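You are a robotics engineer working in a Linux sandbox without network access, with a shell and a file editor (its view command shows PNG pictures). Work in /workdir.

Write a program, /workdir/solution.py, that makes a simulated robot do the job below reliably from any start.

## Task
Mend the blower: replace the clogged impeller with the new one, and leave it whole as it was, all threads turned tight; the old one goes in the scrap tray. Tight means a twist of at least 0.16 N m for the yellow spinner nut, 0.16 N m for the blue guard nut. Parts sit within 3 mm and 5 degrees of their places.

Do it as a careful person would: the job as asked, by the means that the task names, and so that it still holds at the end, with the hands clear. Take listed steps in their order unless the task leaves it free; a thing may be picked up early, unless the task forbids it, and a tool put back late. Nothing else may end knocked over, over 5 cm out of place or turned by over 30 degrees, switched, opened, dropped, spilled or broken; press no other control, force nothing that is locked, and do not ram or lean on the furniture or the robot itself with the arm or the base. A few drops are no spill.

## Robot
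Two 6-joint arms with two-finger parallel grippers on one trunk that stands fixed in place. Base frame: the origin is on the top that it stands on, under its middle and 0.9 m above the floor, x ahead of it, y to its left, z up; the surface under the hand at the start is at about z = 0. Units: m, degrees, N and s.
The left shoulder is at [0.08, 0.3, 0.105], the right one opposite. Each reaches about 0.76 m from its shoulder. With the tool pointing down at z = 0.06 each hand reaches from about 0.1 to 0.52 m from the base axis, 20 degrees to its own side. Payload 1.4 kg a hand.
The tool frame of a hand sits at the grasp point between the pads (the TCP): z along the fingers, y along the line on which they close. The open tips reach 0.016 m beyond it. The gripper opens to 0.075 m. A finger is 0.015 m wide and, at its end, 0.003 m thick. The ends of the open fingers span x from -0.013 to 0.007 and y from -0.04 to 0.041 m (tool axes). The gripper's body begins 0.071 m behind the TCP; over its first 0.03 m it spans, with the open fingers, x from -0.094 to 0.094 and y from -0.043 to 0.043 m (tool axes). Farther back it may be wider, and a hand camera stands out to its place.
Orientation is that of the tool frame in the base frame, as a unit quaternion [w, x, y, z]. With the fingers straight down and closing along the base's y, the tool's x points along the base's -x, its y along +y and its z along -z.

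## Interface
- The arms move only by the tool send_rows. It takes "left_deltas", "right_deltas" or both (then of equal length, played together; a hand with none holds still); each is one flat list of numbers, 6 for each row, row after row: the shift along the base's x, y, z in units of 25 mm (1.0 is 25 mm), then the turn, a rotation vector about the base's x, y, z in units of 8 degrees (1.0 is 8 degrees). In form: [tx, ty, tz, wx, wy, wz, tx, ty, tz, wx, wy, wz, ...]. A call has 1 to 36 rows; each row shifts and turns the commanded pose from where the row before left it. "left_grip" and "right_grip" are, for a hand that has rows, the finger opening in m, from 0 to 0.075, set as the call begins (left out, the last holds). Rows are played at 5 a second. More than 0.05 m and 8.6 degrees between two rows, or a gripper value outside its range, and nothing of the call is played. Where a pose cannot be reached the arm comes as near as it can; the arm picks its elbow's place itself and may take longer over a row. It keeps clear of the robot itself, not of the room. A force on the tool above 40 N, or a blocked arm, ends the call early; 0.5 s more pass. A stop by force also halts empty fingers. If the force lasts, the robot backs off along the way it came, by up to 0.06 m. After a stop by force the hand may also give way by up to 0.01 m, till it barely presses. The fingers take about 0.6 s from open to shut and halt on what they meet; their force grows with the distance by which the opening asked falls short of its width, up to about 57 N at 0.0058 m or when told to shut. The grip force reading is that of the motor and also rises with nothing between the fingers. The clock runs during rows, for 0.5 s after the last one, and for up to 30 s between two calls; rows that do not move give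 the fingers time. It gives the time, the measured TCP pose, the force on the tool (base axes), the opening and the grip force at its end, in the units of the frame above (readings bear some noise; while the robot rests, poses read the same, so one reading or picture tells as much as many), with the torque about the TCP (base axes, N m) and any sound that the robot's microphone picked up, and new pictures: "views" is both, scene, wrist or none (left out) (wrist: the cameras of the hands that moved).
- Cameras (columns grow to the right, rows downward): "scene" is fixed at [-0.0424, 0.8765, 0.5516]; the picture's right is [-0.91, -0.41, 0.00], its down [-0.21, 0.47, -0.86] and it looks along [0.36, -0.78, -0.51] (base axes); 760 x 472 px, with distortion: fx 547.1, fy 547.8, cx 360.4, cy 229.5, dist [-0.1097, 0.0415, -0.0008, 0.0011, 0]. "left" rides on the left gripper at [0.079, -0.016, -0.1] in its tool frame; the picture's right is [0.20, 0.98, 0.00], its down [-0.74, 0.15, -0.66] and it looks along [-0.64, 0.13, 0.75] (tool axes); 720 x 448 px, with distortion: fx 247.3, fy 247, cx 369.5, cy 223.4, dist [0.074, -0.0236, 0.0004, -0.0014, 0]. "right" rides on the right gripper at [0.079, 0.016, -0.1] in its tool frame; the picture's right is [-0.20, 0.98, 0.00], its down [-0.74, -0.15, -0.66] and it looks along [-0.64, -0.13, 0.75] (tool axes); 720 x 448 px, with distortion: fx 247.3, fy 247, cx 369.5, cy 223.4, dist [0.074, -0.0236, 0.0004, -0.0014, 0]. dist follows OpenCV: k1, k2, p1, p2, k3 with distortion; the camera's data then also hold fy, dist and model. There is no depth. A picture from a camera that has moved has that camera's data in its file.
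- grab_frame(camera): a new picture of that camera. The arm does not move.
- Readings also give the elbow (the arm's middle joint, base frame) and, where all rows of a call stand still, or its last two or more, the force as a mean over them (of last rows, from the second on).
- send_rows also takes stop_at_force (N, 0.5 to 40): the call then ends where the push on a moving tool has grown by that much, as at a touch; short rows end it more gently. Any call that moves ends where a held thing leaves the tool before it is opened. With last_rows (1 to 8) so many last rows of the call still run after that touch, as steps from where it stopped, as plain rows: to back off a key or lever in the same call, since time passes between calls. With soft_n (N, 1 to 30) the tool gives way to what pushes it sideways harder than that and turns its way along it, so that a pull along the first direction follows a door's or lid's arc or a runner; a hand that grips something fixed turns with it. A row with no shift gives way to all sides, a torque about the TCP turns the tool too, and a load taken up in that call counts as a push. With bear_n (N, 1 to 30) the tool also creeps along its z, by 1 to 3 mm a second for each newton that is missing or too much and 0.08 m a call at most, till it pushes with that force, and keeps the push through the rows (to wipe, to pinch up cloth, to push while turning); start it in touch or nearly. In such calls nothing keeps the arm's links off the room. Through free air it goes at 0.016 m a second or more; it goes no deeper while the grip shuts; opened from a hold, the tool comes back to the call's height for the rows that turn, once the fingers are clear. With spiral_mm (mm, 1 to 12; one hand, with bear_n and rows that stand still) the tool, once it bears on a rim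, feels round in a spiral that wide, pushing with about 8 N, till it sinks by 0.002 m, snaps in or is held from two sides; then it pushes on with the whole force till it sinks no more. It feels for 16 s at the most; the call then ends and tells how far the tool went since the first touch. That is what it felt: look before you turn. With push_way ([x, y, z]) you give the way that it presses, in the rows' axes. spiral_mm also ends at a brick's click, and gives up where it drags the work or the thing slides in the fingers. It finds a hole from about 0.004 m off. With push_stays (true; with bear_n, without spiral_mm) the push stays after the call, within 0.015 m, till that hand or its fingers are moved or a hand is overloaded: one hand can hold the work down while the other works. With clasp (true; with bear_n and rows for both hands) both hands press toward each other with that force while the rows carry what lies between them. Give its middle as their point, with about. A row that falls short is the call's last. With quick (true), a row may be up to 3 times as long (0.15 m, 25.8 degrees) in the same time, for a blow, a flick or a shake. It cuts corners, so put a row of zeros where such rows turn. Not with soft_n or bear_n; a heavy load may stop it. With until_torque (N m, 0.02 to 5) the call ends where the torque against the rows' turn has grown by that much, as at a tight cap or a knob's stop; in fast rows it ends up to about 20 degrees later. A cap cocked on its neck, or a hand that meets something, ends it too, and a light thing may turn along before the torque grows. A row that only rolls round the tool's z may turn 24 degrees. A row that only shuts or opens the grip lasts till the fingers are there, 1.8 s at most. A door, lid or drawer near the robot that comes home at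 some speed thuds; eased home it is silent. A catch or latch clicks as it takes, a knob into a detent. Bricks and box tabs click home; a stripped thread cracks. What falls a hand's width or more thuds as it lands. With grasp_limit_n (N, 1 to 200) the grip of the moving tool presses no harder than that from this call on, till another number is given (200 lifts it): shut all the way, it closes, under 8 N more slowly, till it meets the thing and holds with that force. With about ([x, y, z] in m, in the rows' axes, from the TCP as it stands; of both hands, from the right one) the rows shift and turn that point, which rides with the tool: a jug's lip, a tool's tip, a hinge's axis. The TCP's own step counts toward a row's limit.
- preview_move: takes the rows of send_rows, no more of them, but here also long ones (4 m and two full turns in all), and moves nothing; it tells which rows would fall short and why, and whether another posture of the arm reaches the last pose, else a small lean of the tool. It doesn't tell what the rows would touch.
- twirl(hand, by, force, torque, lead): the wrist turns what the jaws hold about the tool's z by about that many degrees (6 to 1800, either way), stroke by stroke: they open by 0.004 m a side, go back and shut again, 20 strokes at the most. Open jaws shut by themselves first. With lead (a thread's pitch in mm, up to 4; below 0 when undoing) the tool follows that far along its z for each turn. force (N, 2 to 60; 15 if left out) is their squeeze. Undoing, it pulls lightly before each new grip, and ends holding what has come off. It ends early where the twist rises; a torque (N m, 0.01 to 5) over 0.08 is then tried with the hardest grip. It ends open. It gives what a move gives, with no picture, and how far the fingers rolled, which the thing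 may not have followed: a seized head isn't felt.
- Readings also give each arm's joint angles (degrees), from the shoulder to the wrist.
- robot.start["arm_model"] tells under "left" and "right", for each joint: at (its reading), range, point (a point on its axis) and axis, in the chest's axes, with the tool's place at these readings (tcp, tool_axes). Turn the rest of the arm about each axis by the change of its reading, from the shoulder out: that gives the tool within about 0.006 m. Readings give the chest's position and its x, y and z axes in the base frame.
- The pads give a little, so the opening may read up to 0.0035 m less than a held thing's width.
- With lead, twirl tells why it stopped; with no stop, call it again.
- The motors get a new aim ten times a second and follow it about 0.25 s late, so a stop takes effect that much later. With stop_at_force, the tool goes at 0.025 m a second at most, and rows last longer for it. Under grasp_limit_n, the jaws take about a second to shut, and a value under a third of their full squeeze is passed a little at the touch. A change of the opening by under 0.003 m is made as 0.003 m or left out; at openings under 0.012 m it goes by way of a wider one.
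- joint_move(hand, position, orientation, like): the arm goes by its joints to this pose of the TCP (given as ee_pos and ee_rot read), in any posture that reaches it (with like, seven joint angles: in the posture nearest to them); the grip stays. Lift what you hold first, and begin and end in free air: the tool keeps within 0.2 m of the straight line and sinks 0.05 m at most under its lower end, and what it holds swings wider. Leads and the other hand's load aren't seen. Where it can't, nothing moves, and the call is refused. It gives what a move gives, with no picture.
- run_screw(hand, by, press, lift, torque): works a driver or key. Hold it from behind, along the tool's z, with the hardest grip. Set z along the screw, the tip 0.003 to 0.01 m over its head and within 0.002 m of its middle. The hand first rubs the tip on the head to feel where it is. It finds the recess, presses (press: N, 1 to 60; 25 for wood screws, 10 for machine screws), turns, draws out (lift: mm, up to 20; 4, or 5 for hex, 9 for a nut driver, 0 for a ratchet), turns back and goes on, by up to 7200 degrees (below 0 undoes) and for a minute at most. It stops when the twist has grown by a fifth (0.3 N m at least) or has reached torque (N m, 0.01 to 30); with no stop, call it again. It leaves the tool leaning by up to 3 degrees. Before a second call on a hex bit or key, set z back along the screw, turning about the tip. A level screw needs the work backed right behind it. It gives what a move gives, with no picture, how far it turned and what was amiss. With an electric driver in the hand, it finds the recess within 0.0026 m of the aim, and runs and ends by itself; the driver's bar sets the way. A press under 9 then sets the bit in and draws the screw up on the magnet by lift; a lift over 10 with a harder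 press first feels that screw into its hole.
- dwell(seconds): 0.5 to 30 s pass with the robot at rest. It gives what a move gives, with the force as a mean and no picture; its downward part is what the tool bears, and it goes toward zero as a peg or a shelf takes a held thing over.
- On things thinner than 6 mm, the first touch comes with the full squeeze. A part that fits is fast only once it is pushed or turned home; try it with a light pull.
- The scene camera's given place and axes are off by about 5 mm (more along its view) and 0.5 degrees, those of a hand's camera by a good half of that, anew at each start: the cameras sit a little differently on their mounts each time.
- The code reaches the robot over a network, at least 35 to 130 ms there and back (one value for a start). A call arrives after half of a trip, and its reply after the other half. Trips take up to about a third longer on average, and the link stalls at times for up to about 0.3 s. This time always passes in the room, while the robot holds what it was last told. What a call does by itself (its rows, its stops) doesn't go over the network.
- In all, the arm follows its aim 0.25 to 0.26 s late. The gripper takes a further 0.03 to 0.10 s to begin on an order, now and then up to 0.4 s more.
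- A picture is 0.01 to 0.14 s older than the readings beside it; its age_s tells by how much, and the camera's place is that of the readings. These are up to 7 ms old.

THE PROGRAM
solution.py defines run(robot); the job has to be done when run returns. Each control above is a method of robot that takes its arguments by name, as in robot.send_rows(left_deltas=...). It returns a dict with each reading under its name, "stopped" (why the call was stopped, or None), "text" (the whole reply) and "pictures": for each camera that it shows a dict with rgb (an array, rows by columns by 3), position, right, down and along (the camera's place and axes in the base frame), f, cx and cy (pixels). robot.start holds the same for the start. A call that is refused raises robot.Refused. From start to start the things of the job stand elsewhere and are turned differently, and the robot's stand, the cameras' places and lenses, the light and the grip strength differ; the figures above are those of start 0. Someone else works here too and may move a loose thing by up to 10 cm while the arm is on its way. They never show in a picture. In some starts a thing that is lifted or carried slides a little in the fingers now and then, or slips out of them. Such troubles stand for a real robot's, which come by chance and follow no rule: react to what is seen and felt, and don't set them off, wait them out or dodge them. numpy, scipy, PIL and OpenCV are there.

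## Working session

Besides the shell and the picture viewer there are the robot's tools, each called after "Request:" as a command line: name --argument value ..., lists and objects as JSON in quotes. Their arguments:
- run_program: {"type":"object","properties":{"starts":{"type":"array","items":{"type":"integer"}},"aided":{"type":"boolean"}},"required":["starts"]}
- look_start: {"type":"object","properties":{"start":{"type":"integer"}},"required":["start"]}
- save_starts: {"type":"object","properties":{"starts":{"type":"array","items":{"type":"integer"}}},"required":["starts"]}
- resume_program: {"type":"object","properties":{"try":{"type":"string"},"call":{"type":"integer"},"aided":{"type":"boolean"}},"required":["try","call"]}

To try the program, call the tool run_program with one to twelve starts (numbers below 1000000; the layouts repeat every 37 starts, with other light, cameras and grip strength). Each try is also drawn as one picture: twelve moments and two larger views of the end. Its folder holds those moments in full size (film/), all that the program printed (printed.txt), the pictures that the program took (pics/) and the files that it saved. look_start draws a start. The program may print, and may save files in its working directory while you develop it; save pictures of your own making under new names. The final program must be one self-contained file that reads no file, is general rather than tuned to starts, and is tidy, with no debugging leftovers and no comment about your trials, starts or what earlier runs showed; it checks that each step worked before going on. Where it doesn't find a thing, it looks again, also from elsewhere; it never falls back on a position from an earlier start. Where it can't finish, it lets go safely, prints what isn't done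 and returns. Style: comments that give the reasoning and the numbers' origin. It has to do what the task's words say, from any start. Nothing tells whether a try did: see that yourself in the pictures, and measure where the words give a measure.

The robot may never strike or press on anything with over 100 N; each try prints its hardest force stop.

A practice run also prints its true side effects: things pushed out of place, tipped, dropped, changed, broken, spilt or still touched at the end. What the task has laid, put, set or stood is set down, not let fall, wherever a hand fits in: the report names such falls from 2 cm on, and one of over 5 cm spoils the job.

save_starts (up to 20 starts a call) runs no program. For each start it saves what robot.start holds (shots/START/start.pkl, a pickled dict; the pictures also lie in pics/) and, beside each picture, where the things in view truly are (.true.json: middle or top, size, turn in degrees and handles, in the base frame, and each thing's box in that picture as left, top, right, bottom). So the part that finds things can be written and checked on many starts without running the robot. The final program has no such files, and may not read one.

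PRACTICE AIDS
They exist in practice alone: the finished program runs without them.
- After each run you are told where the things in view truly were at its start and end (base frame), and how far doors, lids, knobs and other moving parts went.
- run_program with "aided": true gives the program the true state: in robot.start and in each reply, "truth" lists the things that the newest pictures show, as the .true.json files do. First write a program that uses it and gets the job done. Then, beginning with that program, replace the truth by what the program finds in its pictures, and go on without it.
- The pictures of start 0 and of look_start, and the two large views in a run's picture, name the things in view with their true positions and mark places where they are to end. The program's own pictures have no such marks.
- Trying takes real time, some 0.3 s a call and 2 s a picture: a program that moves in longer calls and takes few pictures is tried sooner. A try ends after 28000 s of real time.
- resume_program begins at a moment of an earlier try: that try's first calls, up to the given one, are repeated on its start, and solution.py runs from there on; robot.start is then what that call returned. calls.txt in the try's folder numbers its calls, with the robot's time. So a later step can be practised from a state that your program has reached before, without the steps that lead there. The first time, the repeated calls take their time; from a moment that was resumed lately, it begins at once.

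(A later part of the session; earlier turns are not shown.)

Request:
run_program --starts '[115,126,94,95,96,97,98,101,105,106,108,109]'

```text
start 115: the program ran to its end; ended at 1078 s after 498 calls; force stops 0; side effects: none; picture: runs/034_start115/film.png
truly, at the start (base frame, m): spare hood blower middle [0.273, -0.119, 0.064], turned -87.0 degrees; new impeller middle [0.172, 0.172, 0.026], turned -178.0 degrees; grey inlet guard middle [0.262, -0.119, 0.128], turned -87.0 degrees; yellow spinner nut middle [0.262, -0.119, 0.093], turned -87.0 degrees; blue guard nut middle [0.258, -0.022, 0.129], turned -87.0 degrees; blue guard nut middle [0.267, -0.217, 0.129], turned -87.0 degrees; clogged impeller middle [0.262, -0.119, 0.075], turned -87.0 degrees; scrap tray top [0.389, 0.187, 0.004], turned -86.0 degrees; scrap tray middle [0.389, 0.187, 0.015], turned -86.0 degrees; measuring jug middle [0.6, 0.31, 0.073], turned 110.0 degrees; washing-up liquid middle [0.63, -0.39, 0.113], turned -80.0 degrees; dial middle [0.65, -0.3, 0.048], turned to 0.0 degrees (shut 0.0, open 355.0); kitchen timer middle [0.65, -0.3, 0.017], turned -90.0 degrees; new grease filter middle [0.34, -0.543, 0.004], its own corners [[0.162, -0.283, 0.005], [0.162, -0.805, 0.005], [0.519, -0.805, 0.005], [0.519, -0.282, 0.005]], 100% lying open; saucepan middle [0.585, 0.03, 0.067], turned -90.0 degrees; new carbon filter middle [0.328, -0.555, 0.002], its own corners [[0.149, -0.295, 0.002], [0.15, -0.817, 0.002], [0.507, -0.817, 0.002], [0.508, -0.294, 0.002]], 100% lying open
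truly, at the end (base frame, m): spare hood blower middle [0.273, -0.12, 0.064], turned -88.0 degrees; new impeller middle [0.263, -0.12, 0.075], turned 147.0 degrees; grey inlet guard middle [0.262, -0.121, 0.128], turned -88.0 degrees; yellow spinner nut middle [0.262, -0.12, 0.093], turned 142.0 degrees; blue guard nut middle [0.258, -0.023, 0.129], turned -108.0 degrees; blue guard nut middle [0.266, -0.218, 0.129], turned -14.0 degrees; clogged impeller middle [0.393, 0.184, 0.03], turned -31.0 degrees; scrap tray top [0.39, 0.187, 0.004], turned -86.0 degrees; new carbon filter middle [0.328, -0.555, 0.002], its own corners [[0.149, -0.295, 0.002], [0.15, -0.817, 0.002], [0.507, -0.817, 0.002], [0.508, -0.294, 0.002]], 100% lying open; new grease filter middle [0.34, -0.543, 0.004], its own corners [[0.162, -0.283, 0.005], [0.162, -0.805, 0.005], [0.519, -0.805, 0.005], [0.519, -0.282, 0.005]], 100% lying open
truly, parts that move: dial turns from 0 (shut) to 355 (open) degrees: 0 at the start, 0 to 0 on the way, 0 at the end
ended at step 12 1078.1

start 126: the program ran to its end; ended at 1107 s after 524 calls; force stops 0; side effects: none; picture: runs/034_start126/film.png
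truly, at the start (base frame, m): spare hood blower middle [0.255, -0.157, 0.064], turned -96.0 degrees; new impeller middle [0.183, 0.065, 0.026], turned 34.0 degrees; grey inlet guard middle [0.245, -0.156, 0.128], turned -96.0 degrees; yellow spinner nut middle [0.245, -0.156, 0.093], turned -96.0 degrees; blue guard nut middle [0.255, -0.058, 0.129], turned -96.0 degrees; blue guard nut middle [0.234, -0.253, 0.129], turned -96.0 degrees; clogged impeller middle [0.245, -0.156, 0.075], turned -96.0 degrees; scrap tray top [0.383, 0.107, 0.004], turned -76.0 degrees; measuring jug middle [0.6, 0.26, 0.073], turned 110.0 degrees; scrap tray middle [0.383, 0.107, 0.015], turned -76.0 degrees; dial middle [0.65, -0.35, 0.048], turned to 0.0 degrees (shut 0.0, open 355.0); washing-up liquid middle [0.63, -0.44, 0.113], turned -80.0 degrees; kitchen timer middle [0.65, -0.35, 0.017], turned -90.0 degrees; new grease filter middle [0.34, -0.593, 0.004], its own corners [[0.162, -0.333, 0.005], [0.162, -0.855, 0.005], [0.519, -0.855, 0.005], [0.519, -0.332, 0.005]], 100% lying open; saucepan middle [0.585, -0.02, 0.067], turned -90.0 degrees; new carbon filter middle [0.328, -0.605, 0.002], its own corners [[0.149, -0.345, 0.002], [0.15, -0.867, 0.002], [0.507, -0.867, 0.002], [0.508, -0.344, 0.002]], 100% lying open
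truly, at the end (base frame, m): spare hood blower middle [0.256, -0.159, 0.064], turned -96.0 degrees; new impeller middle [0.246, -0.158, 0.075], turned 6.0 degrees; grey inlet guard middle [0.246, -0.158, 0.128], turned -96.0 degrees; yellow spinner nut middle [0.246, -0.158, 0.093], turned -60.0 degrees; blue guard nut middle [0.255, -0.06, 0.129], turned -32.0 degrees; blue guard nut middle [0.236, -0.255, 0.129], turned -68.0 degrees; clogged impeller middle [0.381, 0.11, 0.03], turned -82.0 degrees; scrap tray top [0.384, 0.107, 0.004], turned -76.0 degrees; new carbon filter middle [0.328, -0.605, 0.002], its own corners [[0.149, -0.345, 0.002], [0.15, -0.867, 0.002], [0.507, -0.867, 0.002], [0.508, -0.344, 0.002]], 100% lying open; new grease filter middle [0.34, -0.593, 0.004], its own corners [[0.162, -0.333, 0.005], [0.162, -0.855, 0.005], [0.519, -0.855, 0.005], [0.519, -0.332, 0.005]], 100% lying open; teaspoon middle [0.0, -0.18, 0.007], turned -86.0 degrees
truly, parts that move: dial turns from 0 (shut) to 355 (open) degrees: 0 at the start, 0 to 0 on the way, 0 at the end
ended at step 12 1106.8

start 94: the program ran to its end; ended at 1110 s after 551 calls; force stops 0; side effects: none; picture: runs/034_start94/film.png
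truly, at the start (base frame, m): spare hood blower middle [0.364, -0.121, 0.064], turned -90.0 degrees; new impeller middle [0.16, 0.14, 0.026], turned -152.0 degrees; grey inlet guard middle [0.354, -0.121, 0.128], turned -90.0 degrees; yellow spinner nut middle [0.354, -0.121, 0.093], turned -90.0 degrees; blue guard nut middle [0.354, -0.023, 0.129], turned -90.0 degrees; blue guard nut middle [0.354, -0.219, 0.129], turned -90.0 degrees; clogged impeller middle [0.354, -0.121, 0.075], turned -90.0 degrees; scrap tray top [0.331, 0.194, 0.004], turned -93.0 degrees; scrap tray middle [0.331, 0.194, 0.015], turned -93.0 degrees; measuring jug middle [0.6, 0.31, 0.073], turned 110.0 degrees; washing-up liquid middle [0.63, -0.39, 0.113], turned -80.0 degrees; dial middle [0.65, -0.3, 0.048], turned to 0.0 degrees (shut 0.0, open 355.0); kitchen timer middle [0.65, -0.3, 0.017], turned -90.0 degrees; new grease filter middle [0.34, -0.543, 0.004], its own corners [[0.162, -0.283, 0.005], [0.162, -0.805, 0.005], [0.519, -0.805, 0.005], [0.519, -0.282, 0.005]], 100% lying open; saucepan middle [0.585, 0.03, 0.067], turned -90.0 degrees; new carbon filter middle [0.328, -0.555, 0.002], its own corners [[0.149, -0.295, 0.002], [0.15, -0.817, 0.002], [0.507, -0.817, 0.002], [0.508, -0.294, 0.002]], 100% lying open
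truly, at the end (base frame, m): spare hood blower middle [0.362, -0.122, 0.064], turned -89.0 degrees; new impeller middle [0.352, -0.122, 0.075], turned 162.0 degrees; grey inlet guard middle [0.352, -0.122, 0.128], turned -89.0 degrees; yellow spinner nut middle [0.351, -0.122, 0.093], turned -23.0 degrees; blue guard nut middle [0.35, -0.024, 0.129], turned -47.0 degrees; blue guard nut middle [0.353, -0.22, 0.129], turned -82.0 degrees; clogged impeller middle [0.335, 0.188, 0.03], turned -47.0 degrees; scrap tray top [0.331, 0.194, 0.004], turned -93.0 degrees; new carbon filter middle [0.328, -0.555, 0.002], its own corners [[0.149, -0.295, 0.002], [0.15, -0.817, 0.002], [0.507, -0.817, 0.002], [0.508, -0.294, 0.002]], 100% lying open; new grease filter middle [0.34, -0.543, 0.004], its own corners [[0.162, -0.283, 0.005], [0.162, -0.805, 0.005], [0.519, -0.805, 0.005], [0.519, -0.282, 0.005]], 100% lying open
truly, parts that move: dial turns from 0 (shut) to 355 (open) degrees: 0 at the start, 0 to 0 on the way, 0 at the end
ended at step 12 1110.4

start 95: the program ran to its end; ended at 1197 s after 540 calls; force stops 0; side effects: none; picture: runs/034_start95/film.png
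truly, at the start (base frame, m): spare hood blower middle [0.327, -0.126, 0.064], turned -55.0 degrees; new impeller middle [0.159, 0.145, 0.026], turned 11.0 degrees; grey inlet guard middle [0.318, -0.132, 0.128], turned -55.0 degrees; yellow spinner nut middle [0.318, -0.132, 0.093], turned -55.0 degrees; blue guard nut middle [0.263, -0.051, 0.129], turned -55.0 degrees; blue guard nut middle [0.374, -0.213, 0.129], turned -55.0 degrees; clogged impeller middle [0.318, -0.132, 0.075], turned -55.0 degrees; scrap tray top [0.343, 0.139, 0.004], turned -110.0 degrees; scrap tray middle [0.343, 0.139, 0.015], turned -110.0 degrees; measuring jug middle [0.6, 0.31, 0.073], turned 110.0 degrees; washing-up liquid middle [0.63, -0.39, 0.113], turned -80.0 degrees; dial middle [0.65, -0.3, 0.048], turned to 0.0 degrees (shut 0.0, open 355.0); kitchen timer middle [0.65, -0.3, 0.017], turned -90.0 degrees; new grease filter middle [0.34, -0.543, 0.004], its own corners [[0.162, -0.283, 0.005], [0.162, -0.805, 0.005], [0.519, -0.805, 0.005], [0.519, -0.282, 0.005]], 100% lying open; saucepan middle [0.585, 0.03, 0.067], turned -90.0 degrees; new carbon filter middle [0.328, -0.555, 0.002], its own corners [[0.149, -0.295, 0.002], [0.15, -0.817, 0.002], [0.507, -0.817, 0.002], [0.508, -0.294, 0.002]], 100% lying open
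truly, at the end (base frame, m): spare hood blower middle [0.328, -0.127, 0.064], turned -55.0 degrees; new impeller middle [0.319, -0.133, 0.075], turned -33.0 degrees; grey inlet guard middle [0.319, -0.133, 0.128], turned -55.0 degrees; yellow spinner nut middle [0.319, -0.133, 0.093], turned 92.0 degrees; blue guard nut middle [0.263, -0.052, 0.129], turned 48.0 degrees; blue guard nut middle [0.375, -0.213, 0.129], turned 60.0 degrees; clogged impeller middle [0.341, 0.138, 0.03], turned -32.0 degrees; scrap tray top [0.343, 0.139, 0.004], turned -110.0 degrees; new carbon filter middle [0.328, -0.555, 0.002], its own corners [[0.149, -0.295, 0.002], [0.15, -0.817, 0.002], [0.507, -0.817, 0.002], [0.508, -0.294, 0.002]], 100% lying open; new grease filter middle [0.34, -0.543, 0.004], its own corners [[0.162, -0.283, 0.005], [0.162, -0.805, 0.005], [0.519, -0.805, 0.005], [0.519, -0.282, 0.005]], 100% lying open
truly, parts that move: dial turns from 0 (shut) to 355 (open) degrees: 0 at the start, 0 to 0 on the way, 0 at the end
Setback: the blue nut left the fingers #90
ended at step 12 1196.9

start 96: the program ran to its end; ended at 1119 s after 493 calls; force stops 0; side effects: none; picture: runs/034_start96/film.png
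truly, at the start (base frame, m): spare hood blower middle [0.331, -0.166, 0.064], turned -84.0 degrees; new impeller middle [0.174, 0.056, 0.026], turned -18.0 degrees; grey inlet guard middle [0.321, -0.167, 0.128], turned -84.0 degrees; yellow spinner nut middle [0.321, -0.167, 0.093], turned -84.0 degrees; blue guard nut middle [0.311, -0.069, 0.129], turned -84.0 degrees; blue guard nut middle [0.331, -0.264, 0.129], turned -84.0 degrees; clogged impeller middle [0.321, -0.167, 0.075], turned -84.0 degrees; scrap tray top [0.368, 0.107, 0.004], turned -110.0 degrees; measuring jug middle [0.6, 0.26, 0.073], turned 110.0 degrees; scrap tray middle [0.368, 0.107, 0.015], turned -110.0 degrees; dial middle [0.65, -0.35, 0.048], turned to 0.0 degrees (shut 0.0, open 355.0); washing-up liquid middle [0.63, -0.44, 0.113], turned -80.0 degrees; kitchen timer middle [0.65, -0.35, 0.017], turned -90.0 degrees; new grease filter middle [0.34, -0.593, 0.004], its own corners [[0.162, -0.333, 0.005], [0.162, -0.855, 0.005], [0.519, -0.855, 0.005], [0.519, -0.332, 0.005]], 100% lying open; saucepan middle [0.585, -0.02, 0.067], turned -90.0 degrees; new carbon filter middle [0.328, -0.605, 0.002], its own corners [[0.149, -0.345, 0.002], [0.15, -0.867, 0.002], [0.507, -0.867, 0.002], [0.508, -0.344, 0.002]], 100% lying open
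truly, at the end (base frame, m): spare hood blower middle [0.331, -0.166, 0.064], turned -84.0 degrees; new impeller middle [0.321, -0.167, 0.075], turned -64.0 degrees; grey inlet guard middle [0.322, -0.167, 0.128], turned -85.0 degrees; yellow spinner nut middle [0.321, -0.167, 0.093], turned 48.0 degrees; blue guard nut middle [0.311, -0.069, 0.129], turned -125.0 degrees; blue guard nut middle [0.33, -0.265, 0.129], turned 91.0 degrees; clogged impeller middle [0.366, 0.105, 0.03], turned -58.0 degrees; scrap tray top [0.368, 0.107, 0.004], turned -110.0 degrees; new carbon filter middle [0.328, -0.605, 0.002], its own corners [[0.149, -0.345, 0.002], [0.15, -0.867, 0.002], [0.507, -0.867, 0.002], [0.508, -0.344, 0.002]], 100% lying open; new grease filter middle [0.34, -0.593, 0.004], its own corners [[0.162, -0.333, 0.005], [0.162, -0.855, 0.005], [0.519, -0.855, 0.005], [0.519, -0.332, 0.005]], 100% lying open; teaspoon middle [0.0, -0.18, 0.007], turned -86.0 degrees
truly, parts that move: dial turns from 0 (shut) to 355 (open) degrees: 0 at the start, 0 to 0 on the way, 0 at the end
ended at step 12 1119.3

start 97: the program ran to its end; ended at 1150 s after 516 calls; force stops 0; side effects: none; picture: runs/034_start97/film.png
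truly, at the start (base frame, m): spare hood blower middle [0.388, -0.129, 0.064], turned -101.0 degrees; new impeller middle [0.207, 0.143, 0.026], turned -142.0 degrees; grey inlet guard middle [0.378, -0.127, 0.128], turned -101.0 degrees; yellow spinner nut middle [0.378, -0.127, 0.093], turned -101.0 degrees; blue guard nut middle [0.397, -0.031, 0.129], turned -101.0 degrees; blue guard nut middle [0.359, -0.223, 0.129], turned -101.0 degrees; clogged impeller middle [0.378, -0.127, 0.075], turned -101.0 degrees; scrap tray top [0.402, 0.128, 0.004], turned -116.0 degrees; scrap tray middle [0.402, 0.128, 0.015], turned -116.0 degrees; measuring jug middle [0.65, 0.31, 0.073], turned 110.0 degrees; new grease filter middle [0.39, -0.543, 0.004], its own corners [[0.212, -0.283, 0.005], [0.212, -0.805, 0.005], [0.569, -0.805, 0.005], [0.569, -0.282, 0.005]], 100% lying open; new carbon filter middle [0.378, -0.555, 0.002], its own corners [[0.199, -0.295, 0.002], [0.2, -0.817, 0.002], [0.557, -0.817, 0.002], [0.558, -0.294, 0.002]], 100% lying open; washing-up liquid middle [0.68, -0.39, 0.113], turned -80.0 degrees; dial middle [0.7, -0.3, 0.048], turned to 0.0 degrees (shut 0.0, open 355.0); kitchen timer middle [0.7, -0.3, 0.017], turned -90.0 degrees; saucepan middle [0.635, 0.03, 0.067], turned -90.0 degrees
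truly, at the end (base frame, m): spare hood blower middle [0.385, -0.13, 0.064], turned -101.0 degrees; new impeller middle [0.375, -0.128, 0.075], turned 176.0 degrees; grey inlet guard middle [0.375, -0.128, 0.128], turned -101.0 degrees; yellow spinner nut middle [0.375, -0.129, 0.093], turned -53.0 degrees; blue guard nut middle [0.394, -0.032, 0.129], turned -56.0 degrees; blue guard nut middle [0.357, -0.225, 0.129], turned -75.0 degrees; clogged impeller middle [0.398, 0.12, 0.03], turned -79.0 degrees; scrap tray top [0.402, 0.128, 0.004], turned -116.0 degrees; new carbon filter middle [0.378, -0.555, 0.002], its own corners [[0.199, -0.295, 0.002], [0.2, -0.817, 0.002], [0.557, -0.817, 0.002], [0.558, -0.294, 0.002]], 100% lying open; new grease filter middle [0.39, -0.543, 0.004], its own corners [[0.212, -0.283, 0.005], [0.212, -0.805, 0.005], [0.569, -0.805, 0.005], [0.569, -0.282, 0.005]], 100% lying open
truly, parts that move: dial turns from 0 (shut) to 355 (open) degrees: 0 at the start, 0 to 0 on the way, 0 at the end
ended at step 12 1149.9

start 98: the program ran to its end; ended at 1130 s after 552 calls; force stops 0; side effects: none; picture: runs/034_start98/film.png
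truly, at the start (base frame, m): spare hood blower middle [0.193, -0.082, 0.064], turned -89.0 degrees; new impeller middle [0.177, 0.181, 0.026], turned -169.0 degrees; grey inlet guard middle [0.182, -0.082, 0.128], turned -89.0 degrees; yellow spinner nut middle [0.182, -0.082, 0.093], turned -89.0 degrees; blue guard nut middle [0.181, 0.016, 0.129], turned -89.0 degrees; blue guard nut middle [0.184, -0.18, 0.129], turned -89.0 degrees; clogged impeller middle [0.182, -0.082, 0.075], turned -89.0 degrees; scrap tray top [0.369, 0.222, 0.004], turned -98.0 degrees; scrap tray middle [0.369, 0.222, 0.015], turned -98.0 degrees; measuring jug middle [0.6, 0.31, 0.073], turned 110.0 degrees; washing-up liquid middle [0.63, -0.39, 0.113], turned -80.0 degrees; dial middle [0.65, -0.3, 0.048], turned to 0.0 degrees (shut 0.0, open 355.0); kitchen timer middle [0.65, -0.3, 0.017], turned -90.0 degrees; new grease filter middle [0.34, -0.543, 0.004], its own corners [[0.162, -0.283, 0.005], [0.162, -0.805, 0.005], [0.519, -0.805, 0.005], [0.519, -0.282, 0.005]], 100% lying open; saucepan middle [0.585, 0.03, 0.067], turned -90.0 degrees; new carbon filter middle [0.328, -0.555, 0.002], its own corners [[0.149, -0.295, 0.002], [0.15, -0.817, 0.002], [0.507, -0.817, 0.002], [0.508, -0.294, 0.002]], 100% lying open
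truly, at the end (base frame, m): spare hood blower middle [0.191, -0.084, 0.064], turned -89.0 degrees; new impeller middle [0.18, -0.084, 0.075], turned 155.0 degrees; grey inlet guard middle [0.18, -0.084, 0.128], turned -89.0 degrees; yellow spinner nut middle [0.18, -0.084, 0.093], turned -79.0 degrees; blue guard nut middle [0.179, 0.014, 0.129], turned -77.0 degrees; clogged impeller middle [0.372, 0.214, 0.03], turned -31.0 degrees; scrap tray top [0.369, 0.222, 0.004], turned -98.0 degrees; new carbon filter middle [0.328, -0.555, 0.002], its own corners [[0.149, -0.295, 0.002], [0.15, -0.817, 0.002], [0.507, -0.817, 0.002], [0.508, -0.294, 0.002]], 100% lying open; new grease filter middle [0.34, -0.543, 0.004], its own corners [[0.162, -0.283, 0.005], [0.162, -0.805, 0.005], [0.519, -0.805, 0.005], [0.519, -0.282, 0.005]], 100% lying open
truly, parts that move: dial turns from 0 (shut) to 355 (open) degrees: 0 at the start, 0 to 0 on the way, 0 at the end
ended at step 12 1130.3

start 101: the program ran to its end; ended at 1325 s after 568 calls; force stops 0; side effects: none; picture: runs/034_start101/film.png
truly, at the start (base frame, m): spare hood blower middle [0.394, 0.119, 0.064], turned -116.0 degrees; new impeller middle [0.204, 0.46, 0.026], turned 45.0 degrees; grey inlet guard middle [0.384, 0.124, 0.128], turned -116.0 degrees; yellow spinner nut middle [0.384, 0.124, 0.093], turned -116.0 degrees; blue guard nut middle [0.427, 0.212, 0.129], turned -116.0 degrees; blue guard nut middle [0.341, 0.036, 0.129], turned -116.0 degrees; clogged impeller middle [0.384, 0.124, 0.075], turned -116.0 degrees; scrap tray top [0.387, 0.482, 0.004], turned -100.0 degrees; new grease filter middle [0.39, -0.293, 0.004], its own corners [[0.212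, -0.033, 0.005], [0.212, -0.555, 0.005], [0.569, -0.555, 0.005], [0.569, -0.032, 0.005]], 100% lying open; new carbon filter middle [0.378, -0.305, 0.002], its own corners [[0.199, -0.045, 0.002], [0.2, -0.567, 0.002], [0.557, -0.567, 0.002], [0.558, -0.044, 0.002]], 100% lying open; scrap tray middle [0.387, 0.482, 0.015], turned -100.0 degrees; saucepan middle [0.635, 0.28, 0.067], turned -90.0 degrees; scrubbing brush middle [0.665, -0.26, 0.042], turned -95.0 degrees; sponge middle [0.655, -0.393, 0.016]; washing-up liquid middle [0.68, -0.14, 0.113], turned -80.0 degrees; measuring jug middle [0.65, 0.56, 0.073], turned 110.0 degrees
truly, at the end (base frame, m): spare hood blower middle [0.396, 0.118, 0.064], turned -117.0 degrees; new impeller middle [0.387, 0.123, 0.075], turned -32.0 degrees; grey inlet guard middle [0.386, 0.124, 0.128], turned -117.0 degrees; blue guard nut middle [0.431, 0.21, 0.129], turned -168.0 degrees; blue guard nut middle [0.492, 0.357, 0.008], turned -63.0 degrees; clogged impeller middle [0.387, 0.482, 0.03], turned -59.0 degrees; scrap tray top [0.387, 0.482, 0.004], turned -100.0 degrees; scrap tray middle [0.387, 0.482, 0.015], turned -100.0 degrees; new carbon filter middle [0.378, -0.305, 0.002], its own corners [[0.199, -0.045, 0.002], [0.2, -0.567, 0.002], [0.557, -0.567, 0.002], [0.558, -0.044, 0.002]], 100% lying open; new grease filter middle [0.39, -0.293, 0.004], its own corners [[0.212, -0.033, 0.005], [0.212, -0.555, 0.005], [0.569, -0.555, 0.005], [0.569, -0.032, 0.005]], 100% lying open
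truly, parts that move: dial turns from 0 (shut) to 355 (open) degrees: 0 at the start, 0 to 0 on the way, 0 at the end
Setback: the blue nut could not be approached #458
Setback: the blue nut could not be approached #470
Setback: the blue nut could not be approached #487
Setback: the blue nut could not be approached #508
Setback: the blue nut could not be approached #527
Setback: the blue nut could not be approached #546
Setback: the blue nut could not be approached #565
NOT DONE screw the second guard nut on tight
ended at step 11 1325.2

start 105: the program ran to its end; ended at 1073 s after 527 calls; force stops 0; side effects: none; picture: runs/034_start105/film.png
truly, at the start (base frame, m): spare hood blower middle [0.405, 0.156, 0.064], turned -82.0 degrees; new impeller middle [0.201, 0.456, 0.026], turned 19.0 degrees; grey inlet guard middle [0.395, 0.154, 0.128], turned -82.0 degrees; yellow spinner nut middle [0.395, 0.154, 0.093], turned -82.0 degrees; blue guard nut middle [0.381, 0.251, 0.129], turned -82.0 degrees; blue guard nut middle [0.409, 0.057, 0.129], turned -82.0 degrees; clogged impeller middle [0.395, 0.154, 0.075], turned -82.0 degrees; scrap tray top [0.43, 0.445, 0.004], turned -80.0 degrees; new grease filter middle [0.39, -0.293, 0.004], its own corners [[0.212, -0.033, 0.005], [0.212, -0.555, 0.005], [0.569, -0.555, 0.005], [0.569, -0.032, 0.005]], 100% lying open; new carbon filter middle [0.378, -0.305, 0.002], its own corners [[0.199, -0.045, 0.002], [0.2, -0.567, 0.002], [0.557, -0.567, 0.002], [0.558, -0.044, 0.002]], 100% lying open; scrap tray middle [0.43, 0.445, 0.015], turned -80.0 degrees; scrubbing brush middle [0.665, -0.26, 0.042], turned -95.0 degrees; sponge middle [0.655, -0.393, 0.016]; washing-up liquid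 middle [0.68, -0.14, 0.113], turned -80.0 degrees; saucepan middle [0.635, 0.28, 0.067], turned -90.0 degrees; teaspoon middle [0.05, 0.12, 0.007], turned -86.0 degrees
truly, at the end (base frame, m): spare hood blower middle [0.405, 0.155, 0.064], turned -82.0 degrees; new impeller middle [0.395, 0.154, 0.075], turned -49.0 degrees; grey inlet guard middle [0.395, 0.153, 0.128], turned -83.0 degrees; yellow spinner nut middle [0.395, 0.153, 0.093], turned 26.0 degrees; blue guard nut middle [0.382, 0.25, 0.129], turned -118.0 degrees; blue guard nut middle [0.408, 0.056, 0.129], turned 9.0 degrees; clogged impeller middle [0.425, 0.442, 0.03], turned -37.0 degrees; scrap tray middle [0.43, 0.446, 0.015], turned -80.0 degrees; new carbon filter middle [0.378, -0.305, 0.002], its own corners [[0.199, -0.045, 0.002], [0.2, -0.567, 0.002], [0.557, -0.567, 0.002], [0.558, -0.044, 0.002]], 100% lying open; new grease filter middle [0.39, -0.293, 0.004], its own corners [[0.212, -0.033, 0.005], [0.212, -0.555, 0.005], [0.569, -0.555, 0.005], [0.569, -0.032, 0.005]], 100% lying open
truly, parts that move: dial turns from 0 (shut) to 355 (open) degrees: 0 at the start, 0 to 0 on the way, 0 at the end
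ended at step 12 1072.6

start 106: the program ran to its end; ended at 1221 s after 542 calls; force stops 0; side effects: none; picture: runs/034_start106/film.png
truly, at the start (base frame, m): spare hood blower middle [0.303, 0.103, 0.064], turned -80.0 degrees; new impeller middle [0.209, 0.397, 0.026], turned 155.0 degrees; grey inlet guard middle [0.293, 0.101, 0.128], turned -80.0 degrees; yellow spinner nut middle [0.293, 0.101, 0.093], turned -80.0 degrees; blue guard nut middle [0.276, 0.198, 0.129], turned -80.0 degrees; blue guard nut middle [0.311, 0.005, 0.129], turned -80.0 degrees; clogged impeller middle [0.293, 0.101, 0.075], turned -80.0 degrees; scrap tray top [0.41, 0.467, 0.004], turned -99.0 degrees; new grease filter middle [0.39, -0.293, 0.004], its own corners [[0.212, -0.033, 0.005], [0.212, -0.555, 0.005], [0.569, -0.555, 0.005], [0.569, -0.032, 0.005]], 100% lying open; new carbon filter middle [0.378, -0.305, 0.002], its own corners [[0.199, -0.045, 0.002], [0.2, -0.567, 0.002], [0.557, -0.567, 0.002], [0.558, -0.044, 0.002]], 100% lying open; scrap tray middle [0.41, 0.467, 0.015], turned -99.0 degrees; saucepan middle [0.635, 0.28, 0.067], turned -90.0 degrees; scrubbing brush middle [0.665, -0.26, 0.042], turned -95.0 degrees; sponge middle [0.655, -0.393, 0.016]; washing-up liquid middle [0.68, -0.14, 0.113], turned -80.0 degrees; measuring jug middle [0.65, 0.56, 0.073], turned 110.0 degrees
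truly, at the end (base frame, m): spare hood blower middle [0.302, 0.105, 0.064], turned -80.0 degrees; new impeller middle [0.292, 0.103, 0.075], turned 41.0 degrees; grey inlet guard middle [0.291, 0.103, 0.128], turned -80.0 degrees; yellow spinner nut middle [0.292, 0.103, 0.093], turned 99.0 degrees; blue guard nut middle [0.309, 0.007, 0.129], turned -99.0 degrees; clogged impeller middle [0.406, 0.465, 0.03], turned -15.0 degrees; top drawer unit drawer middle [0.157, -0.477, -0.122], slid to 0.0 (shut 0.0, open 0.475); scrap tray middle [0.41, 0.467, 0.015], turned -99.0 degrees; new carbon filter middle [0.378, -0.305, 0.002], its own corners [[0.199, -0.045, 0.002], [0.2, -0.567, 0.002], [0.557, -0.567, 0.002], [0.558, -0.044, 0.002]], 100% lying open; new grease filter middle [0.39, -0.293, 0.004], its own corners [[0.212, -0.033, 0.005], [0.212, -0.555, 0.005], [0.569, -0.555, 0.005], [0.569, -0.032, 0.005]], 100% lying open
truly, parts that move: dial turns from 0 (shut) to 355 (open) degrees: 0 at the start, 0 to 0 on the way, 0 at the end; top drawer unit drawer slides from 0 (shut) to 475 (open) mm: 0 at the start, 0 to 0 on the way, 0 at the end
ended at step 12 1220.6

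start 108: the program ran to its end; ended at 1236 s after 632 calls; force stops 0; side effects: none; picture: runs/034_start108/film.png
truly, at the start (base frame, m): spare hood blower middle [0.196, -0.155, 0.064], turned -90.0 degrees; new impeller middle [0.161, 0.136, 0.026], turned 157.0 degrees; grey inlet guard middle [0.186, -0.155, 0.128], turned -90.0 degrees; blue guard nut middle [0.186, -0.057, 0.129], turned -90.0 degrees; blue guard nut middle [0.186, -0.253, 0.129], turned -90.0 degrees; clogged impeller middle [0.186, -0.155, 0.075], turned -90.0 degrees; scrap tray top [0.388, 0.194, 0.004], turned -90.0 degrees; scrap tray middle [0.388, 0.194, 0.015], turned -90.0 degrees; measuring jug middle [0.6, 0.31, 0.073], turned 110.0 degrees; washing-up liquid middle [0.63, -0.39, 0.113], turned -80.0 degrees; dial middle [0.65, -0.3, 0.048], turned to 0.0 degrees (shut 0.0, open 355.0); kitchen timer middle [0.65, -0.3, 0.017], turned -90.0 degrees; new grease filter middle [0.34, -0.543, 0.004], its own corners [[0.162, -0.283, 0.005], [0.162, -0.805, 0.005], [0.519, -0.805, 0.005], [0.519, -0.282, 0.005]], 100% lying open; saucepan middle [0.585, 0.03, 0.067], turned -90.0 degrees; new carbon filter middle [0.328, -0.555, 0.002], its own corners [[0.149, -0.295, 0.002], [0.15, -0.817, 0.002], [0.507, -0.817, 0.002], [0.508, -0.294, 0.002]], 100% lying open; scrubbing brush middle [0.615, -0.51, 0.042], turned -95.0 degrees
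truly, at the end (base frame, m): spare hood blower middle [0.193, -0.157, 0.064], turned -90.0 degrees; new impeller middle [0.183, -0.157, 0.075], turned 88.0 degrees; grey inlet guard middle [0.183, -0.158, 0.128], turned -90.0 degrees; blue guard nut middle [0.183, -0.059, 0.129], turned -10.0 degrees; blue guard nut middle [0.183, -0.255, 0.129], turned -100.0 degrees; clogged impeller middle [0.39, 0.19, 0.03], turned -50.0 degrees; scrap tray top [0.388, 0.194, 0.004], turned -90.0 degrees; new carbon filter middle [0.328, -0.555, 0.002], its own corners [[0.149, -0.295, 0.002], [0.15, -0.817, 0.002], [0.507, -0.817, 0.002], [0.508, -0.294, 0.002]], 100% lying open; new grease filter middle [0.34, -0.543, 0.004], its own corners [[0.162, -0.283, 0.005], [0.162, -0.805, 0.005], [0.519, -0.805, 0.005], [0.519, -0.282, 0.005]], 100% lying open
truly, parts that move: dial turns from 0 (shut) to 355 (open) degrees: 0 at the start, 0 to 0 on the way, 0 at the end
ended at step 12 1236.0

start 109: the program ran to its end; ended at 1063 s after 510 calls; force stops 0; side effects: none; picture: runs/034_start109/film.png
truly, at the start (base frame, m): spare hood blower middle [0.302, 0.126, 0.064], turned -54.0 degrees; new impeller middle [0.202, 0.437, 0.026], turned 121.0 degrees; grey inlet guard middle [0.294, 0.12, 0.128], turned -54.0 degrees; yellow spinner nut middle [0.294, 0.12, 0.093], turned -54.0 degrees; blue guard nut middle [0.236, 0.2, 0.129], turned -54.0 degrees; blue guard nut middle [0.351, 0.04, 0.129], turned -54.0 degrees; clogged impeller middle [0.294, 0.12, 0.075], turned -54.0 degrees; scrap tray top [0.399, 0.447, 0.004], turned -73.0 degrees; new grease filter middle [0.39, -0.293, 0.004], its own corners [[0.212, -0.033, 0.005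], [0.212, -0.555, 0.005], [0.569, -0.555, 0.005], [0.569, -0.032, 0.005]], 100% lying open; new carbon filter middle [0.378, -0.305, 0.002], its own corners [[0.199, -0.045, 0.002], [0.2, -0.567, 0.002], [0.557, -0.567, 0.002], [0.558, -0.044, 0.002]], 100% lying open; scrap tray middle [0.399, 0.447, 0.015], turned -73.0 degrees; saucepan middle [0.635, 0.28, 0.067], turned -90.0 degrees; scrubbing brush middle [0.665, -0.26, 0.042], turned -95.0 degrees; sponge middle [0.655, -0.393, 0.016]; washing-up liquid middle [0.68, -0.14, 0.113], turned -80.0 degrees; measuring jug middle [0.65, 0.56, 0.073], turned 110.0 degrees
truly, at the end (base frame, m): spare hood blower middle [0.301, 0.127, 0.064], turned -55.0 degrees; new impeller middle [0.293, 0.121, 0.075], turned 40.0 degrees; grey inlet guard middle [0.293, 0.121, 0.128], turned -56.0 degrees; blue guard nut middle [0.348, 0.041, 0.129], turned -121.0 degrees; clogged impeller middle [0.392, 0.447, 0.03], turned -13.0 degrees; scrap tray middle [0.399, 0.448, 0.015], turned -73.0 degrees; new carbon filter middle [0.378, -0.305, 0.002], its own corners [[0.199, -0.045, 0.002], [0.2, -0.567, 0.002], [0.557, -0.567, 0.002], [0.558, -0.044, 0.002]], 100% lying open; new grease filter middle [0.39, -0.293, 0.004], its own corners [[0.212, -0.033, 0.005], [0.212, -0.555, 0.005], [0.569, -0.555, 0.005], [0.569, -0.032, 0.005]], 100% lying open
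truly, parts that move: dial turns from 0 (shut) to 355 (open) degrees: 0 at the start, 0 to 0 on the way, 0 at the end
ended at step 12 1063.3
```

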